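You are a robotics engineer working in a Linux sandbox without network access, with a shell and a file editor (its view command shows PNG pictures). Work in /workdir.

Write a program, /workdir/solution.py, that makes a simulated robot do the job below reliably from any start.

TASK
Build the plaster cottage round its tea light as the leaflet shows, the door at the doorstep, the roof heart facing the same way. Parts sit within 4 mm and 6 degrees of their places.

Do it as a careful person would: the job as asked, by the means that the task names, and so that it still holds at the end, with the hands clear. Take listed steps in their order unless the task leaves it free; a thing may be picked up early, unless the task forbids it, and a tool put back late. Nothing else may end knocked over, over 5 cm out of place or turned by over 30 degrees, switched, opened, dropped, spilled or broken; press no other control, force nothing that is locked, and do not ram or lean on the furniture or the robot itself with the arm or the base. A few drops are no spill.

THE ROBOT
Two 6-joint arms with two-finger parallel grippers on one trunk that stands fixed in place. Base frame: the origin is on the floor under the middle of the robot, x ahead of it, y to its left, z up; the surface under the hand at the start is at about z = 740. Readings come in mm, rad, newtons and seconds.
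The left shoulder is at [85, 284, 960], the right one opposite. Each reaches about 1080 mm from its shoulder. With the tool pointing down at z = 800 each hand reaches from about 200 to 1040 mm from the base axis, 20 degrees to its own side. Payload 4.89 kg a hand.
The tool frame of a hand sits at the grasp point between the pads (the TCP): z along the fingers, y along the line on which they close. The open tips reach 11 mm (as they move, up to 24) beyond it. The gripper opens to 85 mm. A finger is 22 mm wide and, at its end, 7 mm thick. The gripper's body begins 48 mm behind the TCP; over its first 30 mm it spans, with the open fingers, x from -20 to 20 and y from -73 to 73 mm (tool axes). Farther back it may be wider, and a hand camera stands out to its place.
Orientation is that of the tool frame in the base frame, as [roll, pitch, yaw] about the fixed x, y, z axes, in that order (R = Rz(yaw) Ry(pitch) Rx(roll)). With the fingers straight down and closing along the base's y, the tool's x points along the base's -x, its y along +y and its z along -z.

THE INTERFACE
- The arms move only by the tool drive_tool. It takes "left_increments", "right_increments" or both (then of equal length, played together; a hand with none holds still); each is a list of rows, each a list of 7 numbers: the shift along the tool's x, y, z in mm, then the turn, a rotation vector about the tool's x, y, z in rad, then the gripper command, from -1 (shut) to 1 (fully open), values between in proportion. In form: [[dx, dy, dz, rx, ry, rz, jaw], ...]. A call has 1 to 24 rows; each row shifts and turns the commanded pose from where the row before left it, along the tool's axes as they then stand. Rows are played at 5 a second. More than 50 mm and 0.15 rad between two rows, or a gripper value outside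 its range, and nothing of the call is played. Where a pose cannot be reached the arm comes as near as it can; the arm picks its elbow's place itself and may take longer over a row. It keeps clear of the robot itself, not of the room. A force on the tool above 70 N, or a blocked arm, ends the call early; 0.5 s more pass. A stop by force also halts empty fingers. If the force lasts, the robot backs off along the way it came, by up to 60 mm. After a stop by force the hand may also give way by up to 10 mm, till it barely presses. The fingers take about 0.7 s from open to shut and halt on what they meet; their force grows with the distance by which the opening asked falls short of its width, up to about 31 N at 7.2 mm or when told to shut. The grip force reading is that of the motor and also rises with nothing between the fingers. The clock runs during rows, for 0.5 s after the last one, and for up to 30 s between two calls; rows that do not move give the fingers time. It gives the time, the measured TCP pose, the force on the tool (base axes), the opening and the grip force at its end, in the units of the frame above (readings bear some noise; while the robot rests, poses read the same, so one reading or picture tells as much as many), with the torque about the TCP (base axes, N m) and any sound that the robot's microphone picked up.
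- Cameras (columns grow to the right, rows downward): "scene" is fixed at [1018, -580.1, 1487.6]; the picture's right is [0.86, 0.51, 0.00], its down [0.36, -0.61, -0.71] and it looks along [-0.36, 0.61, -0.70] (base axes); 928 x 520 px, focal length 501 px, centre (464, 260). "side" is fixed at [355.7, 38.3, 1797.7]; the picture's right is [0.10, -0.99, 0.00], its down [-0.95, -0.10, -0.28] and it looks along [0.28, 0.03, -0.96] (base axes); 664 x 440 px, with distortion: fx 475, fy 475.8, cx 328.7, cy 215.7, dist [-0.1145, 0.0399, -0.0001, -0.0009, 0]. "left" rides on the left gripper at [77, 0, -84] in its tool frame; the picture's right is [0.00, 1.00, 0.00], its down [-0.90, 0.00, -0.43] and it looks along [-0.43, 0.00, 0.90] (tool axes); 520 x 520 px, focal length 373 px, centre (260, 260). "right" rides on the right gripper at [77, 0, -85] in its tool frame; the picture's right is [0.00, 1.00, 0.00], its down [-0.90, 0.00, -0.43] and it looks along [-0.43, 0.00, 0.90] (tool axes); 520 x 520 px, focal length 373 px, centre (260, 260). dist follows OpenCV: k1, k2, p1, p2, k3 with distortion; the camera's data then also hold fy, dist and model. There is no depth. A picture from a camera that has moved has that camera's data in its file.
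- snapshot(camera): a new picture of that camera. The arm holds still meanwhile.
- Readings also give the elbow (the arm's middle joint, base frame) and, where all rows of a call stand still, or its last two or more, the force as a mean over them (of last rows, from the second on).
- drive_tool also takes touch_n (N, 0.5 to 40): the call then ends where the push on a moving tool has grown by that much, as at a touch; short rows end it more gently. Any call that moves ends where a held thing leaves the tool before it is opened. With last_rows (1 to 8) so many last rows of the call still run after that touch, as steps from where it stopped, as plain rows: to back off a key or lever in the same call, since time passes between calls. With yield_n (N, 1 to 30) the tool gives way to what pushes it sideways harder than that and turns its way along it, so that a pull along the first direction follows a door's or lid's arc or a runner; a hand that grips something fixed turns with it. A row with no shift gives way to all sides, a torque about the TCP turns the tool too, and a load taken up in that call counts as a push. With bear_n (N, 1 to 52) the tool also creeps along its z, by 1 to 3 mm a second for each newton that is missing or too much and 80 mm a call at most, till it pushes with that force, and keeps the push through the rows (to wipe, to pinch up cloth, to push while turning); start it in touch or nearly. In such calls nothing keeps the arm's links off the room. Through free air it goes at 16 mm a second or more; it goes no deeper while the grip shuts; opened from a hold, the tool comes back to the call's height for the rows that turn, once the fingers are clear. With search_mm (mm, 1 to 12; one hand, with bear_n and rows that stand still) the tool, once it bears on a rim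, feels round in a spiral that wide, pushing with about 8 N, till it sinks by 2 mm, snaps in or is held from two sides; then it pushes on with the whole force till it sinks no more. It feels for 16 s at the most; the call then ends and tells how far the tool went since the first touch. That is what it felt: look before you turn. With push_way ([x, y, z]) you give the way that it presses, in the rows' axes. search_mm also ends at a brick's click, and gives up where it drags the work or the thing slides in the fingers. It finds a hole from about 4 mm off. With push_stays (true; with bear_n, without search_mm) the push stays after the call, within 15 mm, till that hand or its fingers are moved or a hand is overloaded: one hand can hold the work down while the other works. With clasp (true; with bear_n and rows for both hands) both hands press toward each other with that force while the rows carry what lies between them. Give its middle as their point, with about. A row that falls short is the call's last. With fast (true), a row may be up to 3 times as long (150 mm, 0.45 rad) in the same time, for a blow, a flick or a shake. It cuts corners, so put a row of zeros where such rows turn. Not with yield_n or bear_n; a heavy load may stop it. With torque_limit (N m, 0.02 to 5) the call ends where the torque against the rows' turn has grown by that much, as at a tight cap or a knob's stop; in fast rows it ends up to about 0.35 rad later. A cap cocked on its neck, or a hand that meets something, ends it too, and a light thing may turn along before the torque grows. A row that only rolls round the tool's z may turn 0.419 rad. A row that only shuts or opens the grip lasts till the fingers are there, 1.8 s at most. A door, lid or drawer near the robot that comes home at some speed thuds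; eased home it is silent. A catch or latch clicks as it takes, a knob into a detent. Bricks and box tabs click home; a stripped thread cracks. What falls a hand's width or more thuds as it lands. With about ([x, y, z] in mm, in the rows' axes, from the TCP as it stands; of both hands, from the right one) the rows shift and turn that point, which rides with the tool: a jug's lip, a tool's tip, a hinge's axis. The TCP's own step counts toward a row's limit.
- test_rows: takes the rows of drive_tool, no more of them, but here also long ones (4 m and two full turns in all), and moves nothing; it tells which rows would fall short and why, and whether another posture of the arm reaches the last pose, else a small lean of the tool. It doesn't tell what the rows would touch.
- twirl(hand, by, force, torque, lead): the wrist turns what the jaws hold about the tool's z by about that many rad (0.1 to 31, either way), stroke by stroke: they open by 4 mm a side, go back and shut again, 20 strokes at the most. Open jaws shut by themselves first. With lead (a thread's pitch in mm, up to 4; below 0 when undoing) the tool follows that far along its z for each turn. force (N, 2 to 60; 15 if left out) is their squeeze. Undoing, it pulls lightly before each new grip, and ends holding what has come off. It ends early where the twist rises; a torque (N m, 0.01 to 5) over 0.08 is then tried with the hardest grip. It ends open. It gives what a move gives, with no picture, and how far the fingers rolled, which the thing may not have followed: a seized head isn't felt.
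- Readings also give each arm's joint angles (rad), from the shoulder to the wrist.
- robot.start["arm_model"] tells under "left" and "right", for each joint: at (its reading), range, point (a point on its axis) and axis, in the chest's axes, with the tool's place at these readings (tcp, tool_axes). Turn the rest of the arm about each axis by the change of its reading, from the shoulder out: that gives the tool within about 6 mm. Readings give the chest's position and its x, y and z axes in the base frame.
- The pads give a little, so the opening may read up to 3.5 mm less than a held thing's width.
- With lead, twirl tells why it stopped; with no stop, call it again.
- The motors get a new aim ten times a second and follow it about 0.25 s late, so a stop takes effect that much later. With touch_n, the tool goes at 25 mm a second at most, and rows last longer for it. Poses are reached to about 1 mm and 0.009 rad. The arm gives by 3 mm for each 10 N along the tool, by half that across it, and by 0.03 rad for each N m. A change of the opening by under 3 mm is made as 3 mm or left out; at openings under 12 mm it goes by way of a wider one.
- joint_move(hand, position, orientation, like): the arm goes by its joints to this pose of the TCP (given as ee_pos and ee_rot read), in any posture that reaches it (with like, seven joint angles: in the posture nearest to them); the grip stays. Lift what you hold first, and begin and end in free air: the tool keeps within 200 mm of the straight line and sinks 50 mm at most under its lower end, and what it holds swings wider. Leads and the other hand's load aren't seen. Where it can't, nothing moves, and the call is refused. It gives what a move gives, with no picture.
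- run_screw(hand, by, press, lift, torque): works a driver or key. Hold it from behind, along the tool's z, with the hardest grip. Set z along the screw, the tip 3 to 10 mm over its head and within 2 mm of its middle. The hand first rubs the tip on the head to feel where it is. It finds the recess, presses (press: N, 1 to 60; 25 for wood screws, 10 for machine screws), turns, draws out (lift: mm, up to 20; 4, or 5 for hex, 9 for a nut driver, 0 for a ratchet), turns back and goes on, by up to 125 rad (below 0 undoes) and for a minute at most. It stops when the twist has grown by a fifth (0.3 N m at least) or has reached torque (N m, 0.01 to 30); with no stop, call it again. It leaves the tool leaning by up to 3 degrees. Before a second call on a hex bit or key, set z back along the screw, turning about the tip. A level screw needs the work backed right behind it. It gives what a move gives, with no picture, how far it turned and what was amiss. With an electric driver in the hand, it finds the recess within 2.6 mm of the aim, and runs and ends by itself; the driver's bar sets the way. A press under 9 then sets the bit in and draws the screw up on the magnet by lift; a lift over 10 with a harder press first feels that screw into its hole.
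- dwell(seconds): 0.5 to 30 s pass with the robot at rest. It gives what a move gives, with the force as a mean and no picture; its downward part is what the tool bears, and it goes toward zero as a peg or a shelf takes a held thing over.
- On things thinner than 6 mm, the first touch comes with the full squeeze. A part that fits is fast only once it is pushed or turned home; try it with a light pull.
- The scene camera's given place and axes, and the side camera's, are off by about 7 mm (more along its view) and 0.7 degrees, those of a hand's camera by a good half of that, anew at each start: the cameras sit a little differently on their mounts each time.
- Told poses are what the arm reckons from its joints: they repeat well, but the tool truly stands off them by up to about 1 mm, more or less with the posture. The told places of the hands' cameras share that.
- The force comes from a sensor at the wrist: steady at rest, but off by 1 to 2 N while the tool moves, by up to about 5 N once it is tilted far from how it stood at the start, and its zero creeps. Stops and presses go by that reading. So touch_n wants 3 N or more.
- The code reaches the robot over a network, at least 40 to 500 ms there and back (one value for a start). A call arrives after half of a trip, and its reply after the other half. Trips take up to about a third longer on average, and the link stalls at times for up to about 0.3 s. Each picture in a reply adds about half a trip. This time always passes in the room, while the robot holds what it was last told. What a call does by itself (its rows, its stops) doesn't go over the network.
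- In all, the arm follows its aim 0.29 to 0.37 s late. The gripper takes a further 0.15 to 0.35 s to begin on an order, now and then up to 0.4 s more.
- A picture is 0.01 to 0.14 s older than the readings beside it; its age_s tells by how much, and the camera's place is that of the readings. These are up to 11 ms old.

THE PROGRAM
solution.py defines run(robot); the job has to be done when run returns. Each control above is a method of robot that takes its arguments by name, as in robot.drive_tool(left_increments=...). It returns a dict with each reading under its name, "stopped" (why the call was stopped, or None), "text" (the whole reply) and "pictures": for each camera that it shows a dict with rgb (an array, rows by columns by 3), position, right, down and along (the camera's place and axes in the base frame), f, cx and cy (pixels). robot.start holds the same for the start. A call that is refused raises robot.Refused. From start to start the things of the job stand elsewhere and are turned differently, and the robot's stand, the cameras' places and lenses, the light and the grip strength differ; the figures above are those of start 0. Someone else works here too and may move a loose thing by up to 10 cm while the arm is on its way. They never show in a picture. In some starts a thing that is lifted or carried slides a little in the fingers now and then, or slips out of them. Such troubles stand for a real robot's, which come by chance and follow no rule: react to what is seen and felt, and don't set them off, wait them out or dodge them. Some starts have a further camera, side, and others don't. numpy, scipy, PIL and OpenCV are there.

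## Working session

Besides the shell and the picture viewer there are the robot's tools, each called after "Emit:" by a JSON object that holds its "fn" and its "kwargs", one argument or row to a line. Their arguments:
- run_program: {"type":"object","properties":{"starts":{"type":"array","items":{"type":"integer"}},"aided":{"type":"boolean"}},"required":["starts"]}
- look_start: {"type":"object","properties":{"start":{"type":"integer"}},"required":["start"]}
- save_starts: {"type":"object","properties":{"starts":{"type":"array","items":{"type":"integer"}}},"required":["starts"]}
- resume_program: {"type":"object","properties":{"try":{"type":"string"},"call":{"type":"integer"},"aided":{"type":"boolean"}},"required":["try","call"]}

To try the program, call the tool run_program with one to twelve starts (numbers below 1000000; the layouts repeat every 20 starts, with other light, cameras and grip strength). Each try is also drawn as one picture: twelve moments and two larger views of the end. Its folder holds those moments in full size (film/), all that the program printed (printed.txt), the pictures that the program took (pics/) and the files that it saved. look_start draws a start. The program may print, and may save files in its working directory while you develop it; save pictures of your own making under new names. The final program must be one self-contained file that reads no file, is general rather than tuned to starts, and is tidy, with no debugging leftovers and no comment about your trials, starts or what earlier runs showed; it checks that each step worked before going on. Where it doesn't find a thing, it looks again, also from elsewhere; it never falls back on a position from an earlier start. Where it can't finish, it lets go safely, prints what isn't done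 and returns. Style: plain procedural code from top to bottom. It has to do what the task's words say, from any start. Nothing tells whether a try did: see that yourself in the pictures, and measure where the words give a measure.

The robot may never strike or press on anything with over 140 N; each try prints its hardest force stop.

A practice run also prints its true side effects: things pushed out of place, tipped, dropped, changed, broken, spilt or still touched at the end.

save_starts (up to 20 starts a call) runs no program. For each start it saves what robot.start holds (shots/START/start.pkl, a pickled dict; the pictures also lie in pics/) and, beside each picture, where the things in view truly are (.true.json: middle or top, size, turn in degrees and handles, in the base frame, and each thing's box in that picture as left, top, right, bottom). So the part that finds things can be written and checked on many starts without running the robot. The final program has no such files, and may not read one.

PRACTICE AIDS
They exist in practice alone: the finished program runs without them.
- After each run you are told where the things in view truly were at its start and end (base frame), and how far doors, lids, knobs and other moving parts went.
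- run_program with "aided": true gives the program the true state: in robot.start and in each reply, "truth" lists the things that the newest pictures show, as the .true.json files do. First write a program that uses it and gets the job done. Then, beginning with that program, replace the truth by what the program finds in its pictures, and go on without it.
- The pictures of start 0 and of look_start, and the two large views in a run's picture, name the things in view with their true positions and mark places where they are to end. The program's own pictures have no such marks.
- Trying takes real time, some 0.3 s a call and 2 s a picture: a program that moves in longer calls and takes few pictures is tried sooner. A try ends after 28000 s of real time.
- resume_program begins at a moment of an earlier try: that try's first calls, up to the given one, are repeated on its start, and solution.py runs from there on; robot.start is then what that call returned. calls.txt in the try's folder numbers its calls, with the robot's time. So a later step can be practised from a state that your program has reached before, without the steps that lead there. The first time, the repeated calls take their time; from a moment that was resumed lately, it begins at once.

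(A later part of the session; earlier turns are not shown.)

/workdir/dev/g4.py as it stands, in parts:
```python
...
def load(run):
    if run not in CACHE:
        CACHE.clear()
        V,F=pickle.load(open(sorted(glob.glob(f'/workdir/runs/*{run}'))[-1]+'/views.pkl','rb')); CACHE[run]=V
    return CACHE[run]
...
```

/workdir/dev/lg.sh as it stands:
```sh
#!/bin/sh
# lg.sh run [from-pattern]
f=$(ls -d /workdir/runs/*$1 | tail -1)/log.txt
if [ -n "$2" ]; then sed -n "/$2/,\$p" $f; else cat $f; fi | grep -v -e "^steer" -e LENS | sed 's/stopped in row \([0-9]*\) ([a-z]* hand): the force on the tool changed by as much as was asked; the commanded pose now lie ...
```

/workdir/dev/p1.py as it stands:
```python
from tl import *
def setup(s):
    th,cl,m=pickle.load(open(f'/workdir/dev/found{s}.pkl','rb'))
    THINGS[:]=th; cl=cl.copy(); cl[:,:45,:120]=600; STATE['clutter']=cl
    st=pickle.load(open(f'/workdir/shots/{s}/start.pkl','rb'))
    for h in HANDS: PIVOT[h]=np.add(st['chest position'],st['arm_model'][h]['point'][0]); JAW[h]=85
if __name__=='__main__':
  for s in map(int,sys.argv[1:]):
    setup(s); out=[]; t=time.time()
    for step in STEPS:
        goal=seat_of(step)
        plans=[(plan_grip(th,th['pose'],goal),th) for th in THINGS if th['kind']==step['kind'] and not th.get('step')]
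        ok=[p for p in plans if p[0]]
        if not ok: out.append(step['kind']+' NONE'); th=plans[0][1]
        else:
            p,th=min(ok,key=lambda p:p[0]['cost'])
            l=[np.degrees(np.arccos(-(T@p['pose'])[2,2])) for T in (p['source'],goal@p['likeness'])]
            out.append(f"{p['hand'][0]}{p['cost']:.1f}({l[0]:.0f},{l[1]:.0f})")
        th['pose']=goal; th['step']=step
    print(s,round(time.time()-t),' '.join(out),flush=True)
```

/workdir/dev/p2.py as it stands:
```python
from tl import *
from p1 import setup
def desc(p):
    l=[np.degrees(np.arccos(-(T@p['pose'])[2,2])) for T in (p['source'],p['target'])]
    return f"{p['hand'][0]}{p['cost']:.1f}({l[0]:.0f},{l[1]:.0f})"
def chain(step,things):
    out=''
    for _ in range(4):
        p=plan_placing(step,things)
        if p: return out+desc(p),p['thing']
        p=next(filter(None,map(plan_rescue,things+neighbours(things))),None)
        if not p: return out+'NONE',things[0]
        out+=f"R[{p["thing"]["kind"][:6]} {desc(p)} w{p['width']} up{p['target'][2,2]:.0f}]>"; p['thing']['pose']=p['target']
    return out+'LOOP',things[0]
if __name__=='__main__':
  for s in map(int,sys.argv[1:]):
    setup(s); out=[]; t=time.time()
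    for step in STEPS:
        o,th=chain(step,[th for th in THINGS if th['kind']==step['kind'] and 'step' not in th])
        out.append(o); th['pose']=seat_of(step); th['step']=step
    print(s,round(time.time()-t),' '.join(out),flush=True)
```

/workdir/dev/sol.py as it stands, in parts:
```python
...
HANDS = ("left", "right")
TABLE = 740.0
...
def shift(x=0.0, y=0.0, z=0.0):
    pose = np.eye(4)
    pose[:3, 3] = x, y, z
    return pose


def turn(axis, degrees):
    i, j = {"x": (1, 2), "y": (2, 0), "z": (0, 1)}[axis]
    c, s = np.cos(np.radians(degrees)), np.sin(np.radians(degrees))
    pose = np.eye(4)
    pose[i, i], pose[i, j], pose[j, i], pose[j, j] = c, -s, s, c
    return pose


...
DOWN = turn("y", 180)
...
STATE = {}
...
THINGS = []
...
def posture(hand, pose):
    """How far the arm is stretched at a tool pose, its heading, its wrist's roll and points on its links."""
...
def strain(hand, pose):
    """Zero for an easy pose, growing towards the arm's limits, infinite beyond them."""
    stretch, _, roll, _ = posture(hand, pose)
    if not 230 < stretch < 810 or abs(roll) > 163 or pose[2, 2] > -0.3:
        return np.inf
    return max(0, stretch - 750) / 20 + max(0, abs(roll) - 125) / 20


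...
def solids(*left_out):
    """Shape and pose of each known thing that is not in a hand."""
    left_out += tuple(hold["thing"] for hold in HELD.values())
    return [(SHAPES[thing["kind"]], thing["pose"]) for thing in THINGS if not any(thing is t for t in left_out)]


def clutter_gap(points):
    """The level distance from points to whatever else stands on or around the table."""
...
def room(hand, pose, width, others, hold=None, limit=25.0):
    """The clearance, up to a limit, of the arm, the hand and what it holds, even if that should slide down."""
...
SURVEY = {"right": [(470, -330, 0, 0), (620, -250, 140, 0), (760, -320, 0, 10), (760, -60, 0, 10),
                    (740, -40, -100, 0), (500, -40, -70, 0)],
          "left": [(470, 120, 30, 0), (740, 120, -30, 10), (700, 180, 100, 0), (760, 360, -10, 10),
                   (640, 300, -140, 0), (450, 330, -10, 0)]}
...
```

Emit:
{"fn": "run_program", "kwargs": {
  "starts": [60,61,63,64,66,69,71,73],
  "aided": true
}}

```text
start 60: the program ran to its end; ended at 1145 s after 401 calls; force stops 0; side effects: none; picture: runs/028_start60/film.png
truly, at the start (base frame, mm): cottage base middle [834.0, 24.0, 752.0], turned 2.0 degrees; battery tea light middle [884.0, -121.0, 759.0], turned -161.0 degrees; cottage heart wall middle [788.0, 371.0, 810.0], turned -91.0 degrees; cottage door wall middle [787.0, 239.0, 810.0], turned -91.0 degrees; cottage side wall middle [718.0, 372.0, 780.0], turned -91.0 degrees; cottage side wall middle [717.0, 240.0, 780.0], turned -91.0 degrees; cottage roof slab middle [576.0, 33.0, 754.0], turned -171.0 degrees; cottage roof slab middle [634.0, -122.0, 754.0], turned 98.0 degrees; cottage ridge beam middle [707.0, -200.0, 746.0], turned -104.0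 degrees; cottage chimney middle [737.0, -273.0, 756.0], turned -17.0 degrees; cottage roof heart middle [994.0, -234.0, 764.0], turned 175.0 degrees; wall rack middle [752.0, 306.0, 749.0], turned -91.0 degrees; pink mould half middle [669.0, -417.0, 750.0], turned -87.0 degrees; blue mould half middle [769.0, -417.0, 749.0], turned -87.0 degrees
truly, at the end (base frame, mm): cottage base middle [834.0, 24.0, 752.0], turned 2.0 degrees; battery tea light middle [833.0, 24.0, 771.0], turned -143.0 degrees; cottage heart wall middle [788.0, 371.0, 810.0], turned -91.0 degrees; cottage door wall middle [574.0, 146.0, 750.0], turned -14.0 degrees; cottage side wall middle [718.0, 372.0, 780.0], turned -91.0 degrees; cottage side wall middle [717.0, 240.0, 780.0], turned -91.0 degrees; cottage roof slab middle [577.0, 33.0, 754.0], turned -170.0 degrees; cottage roof slab middle [634.0, -122.0, 754.0], turned 98.0 degrees; cottage ridge beam middle [707.0, -200.0, 746.0], turned -104.0 degrees; cottage chimney middle [737.0, -273.0, 756.0], turned -17.0 degrees; cottage roof heart middle [994.0, -234.0, 764.0], turned 175.0 degrees
Not done: door wall, heart wall, first side wall, second side wall, first roof slab, second roof slab, ridge beam, roof heart, chimney

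start 61: the program ran to its end; ended at 1113 s after 470 calls; force stops 0; side effects: none; picture: runs/028_start61/film.png
truly, at the start (base frame, mm): cottage base middle [706.0, 56.0, 752.0], turned -80.0 degrees; battery tea light middle [844.0, -92.0, 759.0], turned 114.0 degrees; cottage heart wall middle [715.0, 384.0, 810.0], turned -115.0 degrees; cottage door wall middle [659.0, 264.0, 810.0], turned -115.0 degrees; cottage side wall middle [652.0, 413.0, 780.0], turned -115.0 degrees; cottage side wall middle [596.0, 294.0, 780.0], turned -115.0 degrees; cottage roof slab middle [676.0, -71.0, 754.0], turned -92.0 degrees; cottage roof slab middle [528.0, -179.0, 754.0], turned 109.0 degrees; cottage ridge beam middle [692.0, -220.0, 746.0], turned -98.0 degrees; cottage chimney middle [556.0, 4.0, 756.0], turned 8.0 degrees; cottage roof heart middle [850.0, -174.0, 764.0], turned -95.0 degrees; wall rack middle [655.0, 339.0, 749.0], turned -115.0 degrees; pink mould half middle [619.0, -417.0, 750.0], turned -87.0 degrees; blue mould half middle [719.0, -417.0, 749.0], turned -87.0 degrees
truly, at the end (base frame, mm): cottage base middle [706.0, 56.0, 752.0], turned -80.0 degrees; battery tea light middle [705.0, 56.0, 771.0], turned 125.0 degrees; cottage heart wall middle [751.0, 64.0, 814.0], turned 100.0 degrees; cottage door wall middle [661.0, 48.0, 814.0], turned 100.0 degrees; cottage side wall middle [700.0, 95.0, 784.0], turned -170.0 degrees; cottage side wall middle [712.0, 17.0, 784.0], turned -170.0 degrees; cottage roof slab middle [712.0, 22.0, 838.0], turned -80.0 degrees; cottage roof slab middle [700.0, 89.0, 838.0], turned 100.0 degrees; cottage ridge beam middle [706.0, 55.0, 858.0], turned -80.0 degrees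; cottage chimney middle [751.0, 64.0, 880.0], turned 18.0 degrees; cottage roof heart middle [661.0, 47.0, 888.0], turned -80.0 degrees; pink mould half middle [619.0, -417.0, 750.0], turned -87.0 degrees
The cottage is built.

start 63: the program ran to its end; ended at 1787 s after 735 calls; force stops 0; side effects: none; picture: runs/028_start63/film.png
truly, at the start (base frame, mm): cottage base middle [659.0, 43.0, 752.0], turned -86.0 degrees; battery tea light middle [797.0, 47.0, 759.0], turned -176.0 degrees; cottage heart wall middle [675.0, 390.0, 810.0], turned -106.0 degrees; cottage door wall middle [639.0, 263.0, 810.0], turned -106.0 degrees; cottage side wall middle [607.0, 408.0, 780.0], turned -106.0 degrees; cottage side wall middle [572.0, 281.0, 780.0], turned -106.0 degrees; cottage roof slab middle [596.0, -81.0, 754.0], turned -96.0 degrees; cottage roof slab middle [665.0, -212.0, 754.0], turned 96.0 degrees; cottage ridge beam middle [789.0, -138.0, 746.0], turned -29.0 degrees; cottage chimney middle [487.0, -244.0, 756.0], turned 111.0 degrees; cottage roof heart middle [799.0, -294.0, 764.0], turned -36.0 degrees; wall rack middle [623.0, 336.0, 749.0], turned -106.0 degrees; pink mould half middle [619.0, -417.0, 750.0], turned -87.0 degrees
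truly, at the end (base frame, mm): cottage base middle [659.0, 43.0, 752.0], turned -86.0 degrees; battery tea light middle [659.0, 43.0, 771.0], turned 167.0 degrees; cottage heart wall middle [704.0, 46.0, 814.0], turned 94.0 degrees; cottage door wall middle [614.0, 40.0, 814.0], turned -86.0 degrees; cottage side wall middle [661.0, 3.0, 784.0], turned -177.0 degrees; cottage roof slab middle [661.0, 9.0, 838.0], turned -86.0 degrees; cottage roof slab middle [656.0, 77.0, 838.0], turned 94.0 degrees; cottage ridge beam middle [659.0, 43.0, 858.0], turned -86.0 degrees; cottage chimney middle [705.0, 46.0, 880.0], turned 145.0 degrees; cottage roof heart middle [614.0, 39.0, 888.0], turned 94.0 degrees; pink mould half middle [619.0, -417.0, 750.0], turned -87.0 degrees; wall rack middle [622.0, 336.0, 749.0], turned -106.0 degrees
The cottage is built.

start 64: the program ran to its end; ended at 1575 s after 632 calls; force stops 0; side effects: none; picture: runs/028_start64/film.png
truly, at the start (base frame, mm): cottage base middle [663.0, 58.0, 752.0], turned 122.0 degrees; battery tea light middle [774.0, -187.0, 759.0], turned -163.0 degrees; cottage heart wall middle [671.0, 366.0, 810.0], turned -117.0 degrees; cottage door wall middle [611.0, 249.0, 810.0], turned -117.0 degrees; cottage side wall middle [609.0, 398.0, 780.0], turned -117.0 degrees; cottage side wall middle [548.0, 281.0, 780.0], turned -117.0 degrees; cottage roof slab middle [508.0, -264.0, 754.0], turned 103.0 degrees; cottage roof slab middle [696.0, -89.0, 754.0], turned 93.0 degrees; cottage ridge beam middle [888.0, -254.0, 746.0], turned -59.0 degrees; cottage chimney middle [626.0, -186.0, 756.0], turned -157.0 degrees; cottage roof heart middle [699.0, -264.0, 764.0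], turned 47.0 degrees; wall rack middle [610.0, 324.0, 749.0], turned -117.0 degrees; pink mould half middle [619.0, -417.0, 750.0], turned -87.0 degrees; blue mould half middle [719.0, -417.0, 749.0], turned -87.0 degrees; cottage leaflet middle [953.0, 138.0, 873.0], turned -83.0 degrees
truly, at the end (base frame, mm): cottage base middle [662.0, 62.0, 752.0], turned 122.0 degrees; battery tea light middle [662.0, 61.0, 771.0], turned -146.0 degrees; cottage heart wall middle [624.0, 38.0, 814.0], turned 122.0 degrees; cottage door wall middle [701.0, 86.0, 814.0], turned 122.0 degrees; cottage side wall middle [684.0, 28.0, 784.0], turned -148.0 degrees; cottage side wall middle [642.0, 96.0, 784.0], turned -148.0 degrees; cottage roof slab middle [681.0, 33.0, 838.0], turned -58.0 degrees; cottage roof slab middle [645.0, 91.0, 838.0], turned 122.0 degrees; cottage ridge beam middle [663.0, 62.0, 858.0], turned -58.0 degrees; cottage chimney middle [625.0, 38.0, 881.0], turned -140.0 degrees; cottage roof heart middle [700.0, 85.0, 888.0], turned -58.0 degrees; pink mould half middle [619.0, -417.0, 750.0], turned -87.0 degrees; wall rack middle [610.0, 324.0, 749.0], turned -117.0 degrees
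The cottage is built.

start 66: the program ran to its end; ended at 1340 s after 446 calls; force stops 0; side effects: none; picture: runs/028_start66/film.png
truly, at the start (base frame, mm): cottage base middle [769.0, 147.0, 752.0], turned -90.0 degrees; battery tea light middle [902.0, 106.0, 759.0], turned -145.0 degrees; cottage heart wall middle [775.0, 461.0, 810.0], turned -83.0 degrees; cottage door wall middle [791.0, 330.0, 810.0], turned -83.0 degrees; cottage side wall middle [705.0, 453.0, 780.0], turned -83.0 degrees; cottage side wall middle [722.0, 322.0, 780.0], turned -83.0 degrees; cottage roof slab middle [800.0, -45.0, 754.0], turned -77.0 degrees; cottage roof slab middle [962.0, -154.0, 754.0], turned -9.0 degrees; cottage ridge beam middle [669.0, -148.0, 746.0], turned -171.0 degrees; cottage chimney middle [638.0, 101.0, 756.0], turned 103.0 degrees; cottage roof heart middle [1010.0, -23.0, 764.0], turned 178.0 degrees; wall rack middle [748.0, 392.0, 749.0], turned -83.0 degrees; pink mould half middle [719.0, -317.0, 750.0], turned -87.0 degrees
truly, at the end (base frame, mm): cottage base middle [769.0, 147.0, 752.0], turned -90.0 degrees; battery tea light middle [768.0, 148.0, 771.0], turned -147.0 degrees; cottage heart wall middle [794.0, 197.0, 770.0], turned 167.0 degrees; cottage door wall middle [724.0, 148.0, 814.0], turned -90.0 degrees; cottage side wall middle [705.0, 453.0, 780.0], turned -83.0 degrees; cottage side wall middle [602.0, 0.0, 772.0], turned -30.0 degrees; cottage roof slab middle [800.0, -45.0, 754.0], turned -77.0 degrees; cottage roof slab middle [962.0, -154.0, 754.0], turned -9.0 degrees; cottage ridge beam middle [669.0, -148.0, 746.0], turned -171.0 degrees; cottage chimney middle [638.0, 101.0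, 756.0], turned 103.0 degrees; cottage roof heart middle [1010.0, -23.0, 764.0], turned 178.0 degrees
Not done: heart wall, first side wall, second side wall, first roof slab, second roof slab, ridge beam, roof heart, chimney

start 69: the program ran to its end; ended at 2833 s after 892 calls; force stops 0; side effects: ct back broken; picture: runs/028_start69/film.png
truly, at the start (base frame, mm): cottage base middle [586.0, 12.0, 752.0], turned -146.0 degrees; battery tea light middle [765.0, -136.0, 759.0], turned 139.0 degrees; cottage heart wall middle [648.0, 388.0, 810.0], turned -80.0 degrees; cottage door wall middle [671.0, 258.0, 810.0], turned -80.0 degrees; cottage side wall middle [579.0, 376.0, 780.0], turned -80.0 degrees; cottage side wall middle [602.0, 246.0, 780.0], turned -80.0 degrees; cottage roof slab middle [784.0, 196.0, 754.0], turned 153.0 degrees; cottage roof slab middle [492.0, -172.0, 754.0], turned 68.0 degrees; cottage ridge beam middle [752.0, -231.0, 746.0], turned 106.0 degrees; cottage chimney middle [751.0, 84.0, 756.0], turned 52.0 degrees; cottage roof heart middle [922.0, -292.0, 764.0], turned -157.0 degrees; wall rack middle [625.0, 317.0, 749.0], turned -80.0 degrees; pink mould half middle [619.0, -417.0, 750.0], turned -87.0 degrees
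truly, at the end (base frame, mm): cottage base middle [586.0, 12.0, 752.0], turned -146.0 degrees; battery tea light middle [586.0, 12.0, 771.0], turned 158.0 degrees; cottage heart wall middle [-7850.0, 2392.0, -59964.0], turned -80.0 degrees; cottage door wall middle [561.0, 49.0, 814.0], turned -146.0 degrees; cottage side wall middle [573.0, 375.0, 780.0], turned -80.0 degrees; cottage side wall middle [595.0, 245.0, 780.0], turned -80.0 degrees; cottage roof slab middle [784.0, 196.0, 754.0], turned 153.0 degrees; cottage roof slab middle [492.0, -172.0, 754.0], turned 68.0 degrees; cottage ridge beam middle [752.0, -231.0, 746.0], turned 106.0 degrees; cottage chimney middle [751.0, 84.0, 756.0], turned 52.0 degrees; cottage roof heart middle [922.0, -292.0, 764.0], turned -157.0 degrees; pink mould half middle [619.0, -417.0, 750.0], turned -87.0 degrees; wall rack middle [625.0, 317.0, 749.0], turned -80.0 degrees
Not done: heart wall, first side wall, second side wall, first roof slab, second roof slab, ridge beam, roof heart, chimney

start 71: the program ran to its end; ended at 1726 s after 671 calls; force stops 0; side effects: none; picture: runs/028_start71/film.png
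truly, at the start (base frame, mm): cottage base middle [758.0, 150.0, 752.0], turned 172.0 degrees; battery tea light middle [798.0, -6.0, 759.0], turned 173.0 degrees; cottage heart wall middle [757.0, 473.0, 810.0], turned -109.0 degrees; cottage door wall middle [715.0, 348.0, 810.0], turned -109.0 degrees; cottage side wall middle [690.0, 495.0, 780.0], turned -109.0 degrees; cottage side wall middle [648.0, 370.0, 780.0], turned -109.0 degrees; cottage roof slab middle [641.0, 19.0, 754.0], turned -90.0 degrees; cottage roof slab middle [677.0, -62.0, 754.0], turned 96.0 degrees; cottage ridge beam middle [516.0, -198.0, 746.0], turned 83.0 degrees; cottage chimney middle [792.0, -63.0, 756.0], turned 43.0 degrees; cottage roof heart middle [819.0, -181.0, 764.0], turned 5.0 degrees; wall rack middle [702.0, 421.0, 749.0], turned -109.0 degrees; pink mould half middle [619.0, -317.0, 750.0], turned -87.0 degrees; blue mould half middle [719.0, -317.0, 749.0], turned -87.0 degrees
truly, at the end (base frame, mm): cottage base middle [758.0, 150.0, 752.0], turned 172.0 degrees; battery tea light middle [758.0, 151.0, 771.0], turned -154.0 degrees; cottage heart wall middle [752.0, 106.0, 814.0], turned 172.0 degrees; cottage door wall middle [765.0, 195.0, 814.0], turned 172.0 degrees; cottage side wall middle [798.0, 145.0, 784.0], turned 82.0 degrees; cottage side wall middle [719.0, 156.0, 784.0], turned 82.0 degrees; cottage roof slab middle [725.0, 155.0, 838.0], turned 172.0 degrees; cottage roof slab middle [792.0, 145.0, 838.0], turned -8.0 degrees; cottage ridge beam middle [759.0, 150.0, 858.0], turned -8.0 degrees; cottage chimney middle [751.0, 106.0, 880.0], turned 59.0 degrees; cottage roof heart middle [765.0, 195.0, 888.0], turned -8.0 degrees; pink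 mould half middle [619.0, -317.0, 750.0], turned -87.0 degrees
The cottage is built.

start 73: the program ran to its end; ended at 3329 s after 1029 calls; force stops 0; side effects: none; picture: runs/028_start73/film.png
truly, at the start (base frame, mm): cottage base middle [657.0, 82.0, 752.0], turned -102.0 degrees; battery tea light middle [915.0, -29.0, 759.0], turned 53.0 degrees; cottage heart wall middle [751.0, 402.0, 810.0], turned -91.0 degrees; cottage door wall middle [750.0, 270.0, 810.0], turned -91.0 degrees; cottage side wall middle [681.0, 403.0, 780.0], turned -91.0 degrees; cottage side wall middle [680.0, 271.0, 780.0], turned -91.0 degrees; cottage roof slab middle [585.0, -109.0, 754.0], turned -15.0 degrees; cottage roof slab middle [827.0, 58.0, 754.0], turned -168.0 degrees; cottage ridge beam middle [687.0, -219.0, 746.0], turned -18.0 degrees; cottage chimney middle [751.0, -163.0, 756.0], turned -126.0 degrees; cottage roof heart middle [840.0, -201.0, 764.0], turned -11.0 degrees; pink mould half middle [719.0, -417.0, 750.0], turned -87.0 degrees; blue mould half middle [819.0, -417.0, 749.0], turned -87.0 degrees; wall rack middle [715.0, 336.0, 749.0], turned -91.0 degrees
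truly, at the end (base frame, mm): cottage base middle [657.0, 82.0, 752.0], turned -102.0 degrees; battery tea light middle [657.0, 82.0, 771.0], turned 67.0 degrees; cottage heart wall middle [657.0, 81.0, 796.0], turned 78.0 degrees; cottage door wall middle [569.0, 243.0, 802.0], turned 0.0 degrees; cottage side wall middle [681.0, 403.0, 780.0], turned -91.0 degrees; cottage side wall middle [680.0, 271.0, 780.0], turned -91.0 degrees; cottage roof slab middle [585.0, -109.0, 754.0], turned -15.0 degrees; cottage roof slab middle [827.0, 58.0, 754.0], turned -168.0 degrees; cottage ridge beam middle [687.0, -219.0, 746.0], turned -18.0 degrees; cottage chimney middle [751.0, -163.0, 756.0], turned -126.0 degrees; cottage roof heart middle [840.0, -201.0, 764.0], turned -11.0 degrees
Not done: door wall, heart wall, first side wall, second side wall, first roof slab, second roof slab, ridge beam, roof heart, chimney
```

```bash
cd /workdir; python3 dev/st.py 028 330 | sed 's/ds0[.0-9/]*//g; s/np.flo//g' ; dev/lg.sh 028_start60 "SAB flat" | grep "rescue\|gripped\|stopped\|set down\|held\|second" | head -8 | sed 's/np.float64//;s/array//g' | cut -c1-170; echo; dev/lg.sh 028_start69 "SAB" | grep -B12 -m1 "SOUND heard: crash" | grep -v "^built\|^cottage" | sed 's/np.float64//;s/array//g' | cut -c1-170
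```

```text
60  survey |tl:.|dw:!SAB flat!!insert failed 7.7 [605! downF survey miss['door wall'] found|dw:!rescue ('left', !DROPnoway survey miss['door wall'] found|dw:!rescue ('left', ! survey miss['door wall'] found|dw:!rescue ('left', !noway survey miss['door wall'] f
61  survey |tl:.|dw:.|hw:!SAB early!!insert failed 7.5 [711! downF survey miss['heart wall'] found|hw:S[0,-1,-0].|fsw:2S[-2,-1,3]..|ssw:..|frs:.|srs:.|rb:noway survey |rb:.|rh:.|c:. t=1113.0
63  survey |tl:.|dw:!SAB early!!insert failed 7.6 [642! downF survey miss['door wall'] found|dw:!rescue ('left', !DROP2S[-1,1,-0] downFnoway survey miss['door wall'] found|dw:!rescue None! survey miss['door wall']!not found door wall 0.! found|dw:!rescue ('left', !S[0,1,-0]2S[1
64  survey |tl:.|dw:.|hw:.!SAB tip!!doubt heart wall 0.22 !!inspect failed! survey !doubt heart wall 0.2 0! found|hw:S[-0,-1,0].|fsw:..!SAB tip!!doubt side wall 0.28 0!!inspect failed!noway survey !doubt side wall 0.3 0.! found|fsw:!rescue None! survey miss['side wall'] found|fsw:!rescue N
66  survey |tl:!SAB early!!insert failed 35.6 [91! downF survey |tl:.|dw:22.|hw:!SAB mid!!insert failed 7.6 [801! downFnoway survey miss['heart wall'] found|hw:!rescue ('left', ! downT!rescue None! survey miss['heart wall'] found|hw:!rescue None! survey miss['heart wall'] 
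69  survey |tl:.|dw:!SAB early!!insert failed 7.6 [677! downF survey miss['door wall', 'side wall'] found found|dw:!rescue ('left', !DROPnoway survey miss['door wall', 'side wall'] found found|dw:!rescue ('left', ! survey miss['door wall', 'side wall'] found found|dw:!rescue (
71  survey |tl:2S[0,4,-0].|dw:!SAB early!!insert failed 7.7 [719! downF survey miss['door wall', 'side wall'] found found|dw:!rescue ('left', !S[-0,-0,0] downT2S[0,4,2].|hw:!SAB early!!insert failed 7.7 [762! downFnowaynowaynowaynowaynowaynowaynoway survey miss['heart wall', 'side wall', 'beam']
73  survey |tl:DROP survey |tl:.|dw:(7)2S[-0,-1,1].|hw:!SAB over!!insert failed 8.1 [708! downFnoway survey miss['heart wall'] found!doubt door wall 0.25 0! found|dw:!rescue ('left', !S[1,-0,0] downT!rescue ('left', ! downT!rescue ('left', ! downT!rescue ('left', ! downT!rescue
set down False False [-1.1 0.3 1.7]
!! rescue ('left', (6.692694521006173), ([ 0. , 23.87361787, 115.78120961, 75.85788037, 75.85788037, -64.78875047]), ([ 0.8660254, -0.5 , 0. ]))
stopped left stopped in row 3 (left hand): the held thing left the tool; the commanded pose is now the measured one [562.3 88.2 778.8] [-0.6 0.6 4.2]
v57 c161 gripped 0.0 36.5 [-0.6 0.6 4.2] [ 0. 23.87 115.78 -62.61 -62.61 -73.3 ]
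!! rescue ('left', (6.701491091249846), ([ 0. , 24.17120552, 112. , 69.2820323 , 69.2820323 , -69.2820323 ]), ([ 0.8660254, -0.5 , 0. ]))
v80 c219 gripped 0.0 32.8 [-1.2 -0.2 2.8] [ 0. 24.17 112. -69.28 -69.28 -69.28]
!! rescue ('left', (6.702899547732031), ([ 0. , 24.17120552, 112. , 69.2820323 , 69.2820323 , -69.2820323 ]), ([ 0.8660254, -0.5 , 0. ]))
v104 c278 gripped 0.0 34.7 [-0.2 0.9 3. ] [ 0. 24.17 112. -69.28 -69.28 -69.28]

doorstep 0.78 0.25
astray heart wall [653. 392.88 869.79] 0.91 [603.19 375.79 792.75] [-0.8 -0.14 0.58]
v176 c465 v177 c467 v178 c469 v179 c471 v180 c473 found heart wall 0.91 [603.37 375.79 793.01] [-0.8 -0.14 0.58]
astray side wall [595.16 244.41 780.18] 0.86 [595.04 244.36 779.56] [-0.24 -0.05 0.97]
v181 c476 v182 c478 v183 c480 v184 c482 v185 c484 found side wall 0.88 [595.28 244.4 779.85] [-0.24 -0.04 0.97]
astray side wall [579.12 375.44 780. ] 0.87 [572.69 374.35 779.88] [-0.25 -0.05 0.97]
v186 c487 v187 c489 v188 c491 v189 c493 v190 c495 found side wall 0.9 [572.64 374.5 780.06] [ 0.24 0.04 -0.97]
===== heart wall 1474.9
!! rescue ('left', (6.975444323914645), ([ 4.95384005, 4.95384005, 133.56159775, 158.27123022, 65.55809009, -25.06770022]), ([0., 0., 1.]))
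v191 c497 pick heart wall left 0.92 [ 0.21 -0.06 0.08 -0. -0.02 -0.01] 6.98
!! SOUND heard: crash call 501
```

```bash
cd /workdir; f() { dev/lg.sh 028_start$1 "SAB" | grep "found\|rescue\|gripped\|stopped\|set down\|no way\|SOUND" | sed 's/np.float64//;s/array//g; s/v[0-9]* c[0-9]* v[0-9]* c[0-9]* v[0-9]* c[0-9]* v[0-9]* c[0-9]* //; s/; the commanded pose is now the measured one//; s/stopped left stopped in//' | sed -E 's/([0-9]\.[0-9])[0-9]+/\1/g' | cut -c1-135 | sed -n "$2"; }; echo 63; f 63 2,22p; echo 69; f 69 2,24p
```

```text
63
v55 c146 found door wall 0.9 [722.1 242.9 745.2] [ 0.9 -0.2 0. ]
!! rescue ('left', (18.1), ([ 0. , 23.1, 118.8, 94.8, 94.8, -48.3]), ([0., 0., 1.]))
v57 c153 gripped 6.0 28.3 [-1.7 0. 1. ] [ 0. 23.2 118.8 -42.1 -42.1 -82.6]
v58 c157  row 4 (left hand): the held thing left the tool [745.7 235.1 882.3] [-0.6 0.6 0.5]
set down False False [-0.6 0.6 0.5]
v64 c175 v65 c177 v66 c180 v67 c182 v68 c184 no way left [ 741.0 395.9 1100. ]
v80 c211 found door wall 0.9 [674.8 389.1 809.8] [-0.0 -0. 1. ]
!! rescue None
v102 c259 !! not found door wall 0.4
v107 c270 found door wall 0.9 [791.7 229.6 745.0] [ 0.9 -0.2 0. ]
!! rescue ('left', (5.6), ([ 0. , 22.6, 112. , 69.2 , 69.2 , -69.2 ]), ([ 0.8, -0.5 , 0. ]))
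v109 c277 gripped 6.0 28.1 [0. 0.7 0.9] [ 0. 22.6 112. -69.2 -69.2 -69.2]
stopped left touch 24 [540.7 -1.5 765.7] [-0.5 0.6 1.1]
set down True [ 1. -0.9 0.6 -0.2 -0.1 0.0] [-0.5 0.6 1.1]
!! rescue ('left', (14.6), ([ -0. , -22.5, 128.4, -94.8, 94.8, 48.3]), ([0., 0., 1.]))
v114 c299 gripped 6.0 28.3 [-1.8 0.3 0.2] [ -0. -22.5 128.4 42.1 -42.1 82.6]
 row 16 (left hand): the held thing left the tool [460.4 44.6 870.6] [ 1.9 0.4 -0.5]
v119 c316 v120 c318 v121 c321 v122 c323 v123 c325 no way left [ 784.7 391.5 1100. ]
v135 c352 found door wall 0.8 [474. 37.1 745.0] [ 0.8 -0.5 0. ]
!! rescue ('left', (14.6), ([ -0. , -22.5, 128.4, -94.8, 94.8, 48.3]), ([0., 0., 1.]))
v137 c359 gripped 6.0 29.2 [-2. 0.4 1.2] [ -0. -22.5 128.4 42.1 -42.1 82.6]
69
v55 c153 found door wall 0.8 [662.7 256.4 766.5] [-0.9 -0.1 0.1]
v60 c164 found side wall 0.8 [595.6 244.4 779.9] [-0.2 -0.0 0.9]
!! rescue ('left', (8.6), ([ 0. , 23.4, 112. , 69.2 , -69.2 , 69.2 ]), ([-0.5 , 0.8, 0. ]))
 row 3 (left hand): the held thing left the tool [617.5 248.7 796.5] [ 0. -0.3 0.6]
v62 c170 gripped 0.0 35.7 [ 0. -0.3 0.6] [ 0. 23.4 112. -69.2 69.2 69.2]
v67 c184 v68 c186 v69 c189 v70 c191 v71 c193 no way left [ 741.0 395.9 1100. ]
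v83 c220 found door wall 0.9 [669.5 258.1 769.4] [-0.9 -0.1 0.3]
v88 c231 found side wall 0.8 [595.2 244.4 779.8] [-0.2 -0.0 0.9]
!! rescue ('left', (9.7), ([ 0. , 16.0, 128.0, 100.8, -100.8, 41.7]), ([0., 0., 1.]))
v90 c237 gripped 5.9 42.5 [ 0.2 -1.3 0.5] [ 0. 16.0 128.0 -35.1 35.1 84.9]
v112 c288 found door wall 0.9 [669.6 258.2 769.5 ] [-0.9 -0.1 0.3]
v117 c299 found side wall 0.8 [595.3 244.5 779.9 ] [-0.2 -0.0 0.9]
!! rescue ('left', (9.7), ([ 0. , 16.0, 128.0, 100.8, -100.8, 41.7]), ([0., 0., 1.]))
v119 c305 gripped 5.9 42.1 [ 0.5 -0.9 0.1] [ 0. 16.0 128.0 -35.1 35.1 84.9]
v124 c319 v125 c321 v126 c324 v127 c326 v128 c328 no way left [ 784.7 391.5 1100. ]
v140 c355 found door wall 0.9 [669.6 257.9 769.5] [-0.9 -0.1 0.3]
v145 c366 found side wall 0.8 [595.1 244.4 780.1] [-0.2 -0.0 0.9]
!! rescue ('left', (9.7), ([ 0. , 16.0, 128.0, 100.8, -100.8, 41.7]), ([0., 0., 1.]))
v147 c372 gripped 5.9 41.9 [ 0. -1.8 1.3] [ 0. 16.0 128.0 -35.1 35.1 84.9]
stopped left touch 7 [523.9 151.1 868.5] [ 0.2 1.7 -0.4]
set down True [-0.3 -1.4 -0.1 -0.2 -0.0 -0.3 ] [ 0.2 1.7 -0.4]
v151 c393 gripped 10.1 21.4 [ 0.1 -0.5 0. ] [-11.6 0. 85.6 0. -9. 0. ]
stopped left touch 5 [551.2 41.4 837.9] [-0.2 -0.7 1.3]
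```

```bash
cd /workdir; grep -n -A8 "view 191 " runs/028_start69/log.txt | cut -c1-200 | tr -s ' '; grep -B3 -A2 "no way" runs/028_start61/log.txt | tr -s ' '| cut -c1-150; cat > dev/a3.py <<'E'
from p2 import *
import glob,sol
from g4 import load
run='028_start63'; setup(3); V=load(run); n=66
THINGS[:]=[dict(kind=kk,pose=p) for kk,p,st in V[n]['things']]
STATE['clutter']=pickle.load(open(glob.glob(f'/workdir/runs/{run}/state.pkl')[0],'rb'))[1].astype(np.float32)
aside=np.array([np.sin(2.0),np.sin(3.7)]); 
for variant in range(5):
  aside=np.array([np.sin(2.0*variant),np.sin(3.7*variant)])
  for hand in HANDS:
    for x,y,yaw,pitch in SURVEY[hand]:
        T=shift(x+25*aside[0],y+40*aside[1],TABLE+360)@turn('z',yaw*(1-aside[0]**2/3))@turn('y',-pitch)@DOWN
        J=posture(hand,T)[3]; r=room(hand,T,85,solids())
        if r<22 or strain(hand,T)>2: print(variant,hand,T[:3,3],strain(hand,T),r,[int(clutter_gap(j[None])) for j in J],J[5])
E
cd dev; python3 -W ignore a3.py
```

```text
335: view 191 left 1497.6 call 497
336-pick heart wall left 0.92 [ 0.21 -0.06 0.08 -0. -0.02 -0.01] 6.98
337-steer 32.12
338-steer 0.7
339-steer 0.2
340-!! SOUND heard: crash call 501
341- view 192 left 1507.2 call 502
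342-gripped 15.1 43.3 [ 0.7 -2. 2.7] [ 4.95 4.95 133.56 -21.17 -8.77 -133.63]
343-no way left [ 360. 400. 1100.]
 view 109 left 843.1 call 359
 view 110 left 847.4 call 361
 view 111 left 852.0 call 363
no way left [ 741.08 395.95 1100. ]
 view 112 left 859.8 call 366
 view 113 left 864.5 call 368
0 left [ 760.  360. 1100.] 0.0 15.0 [225, 234, 240, 183, 129, 75, 105, 114, 123, 129, 139, 150, 159] [ 600.27  518.77 1321.71]
2 left [ 741.08  395.95 1100.  ] 0.0 -12.0 [192, 201, 213, 156, 102, 48, 78, 90, 102, 114, 129, 141, 153] [ 572.48  546.17 1321.84]
4 left [ 784.73  391.53 1100.  ] 0.0 -9.0 [198, 207, 216, 159, 105, 51, 81, 93, 102, 114, 123, 138, 147] [ 618.92  543.26 1321.62]
4 right [ 764.73   -8.47 1100.  ] 2.5896930176911837 25.0 [330, 387, 438, 410, 390, 366, 378, 435, 492, 554, 600, 600, 600] [ 729.99 -198.25 1342.  ]
```

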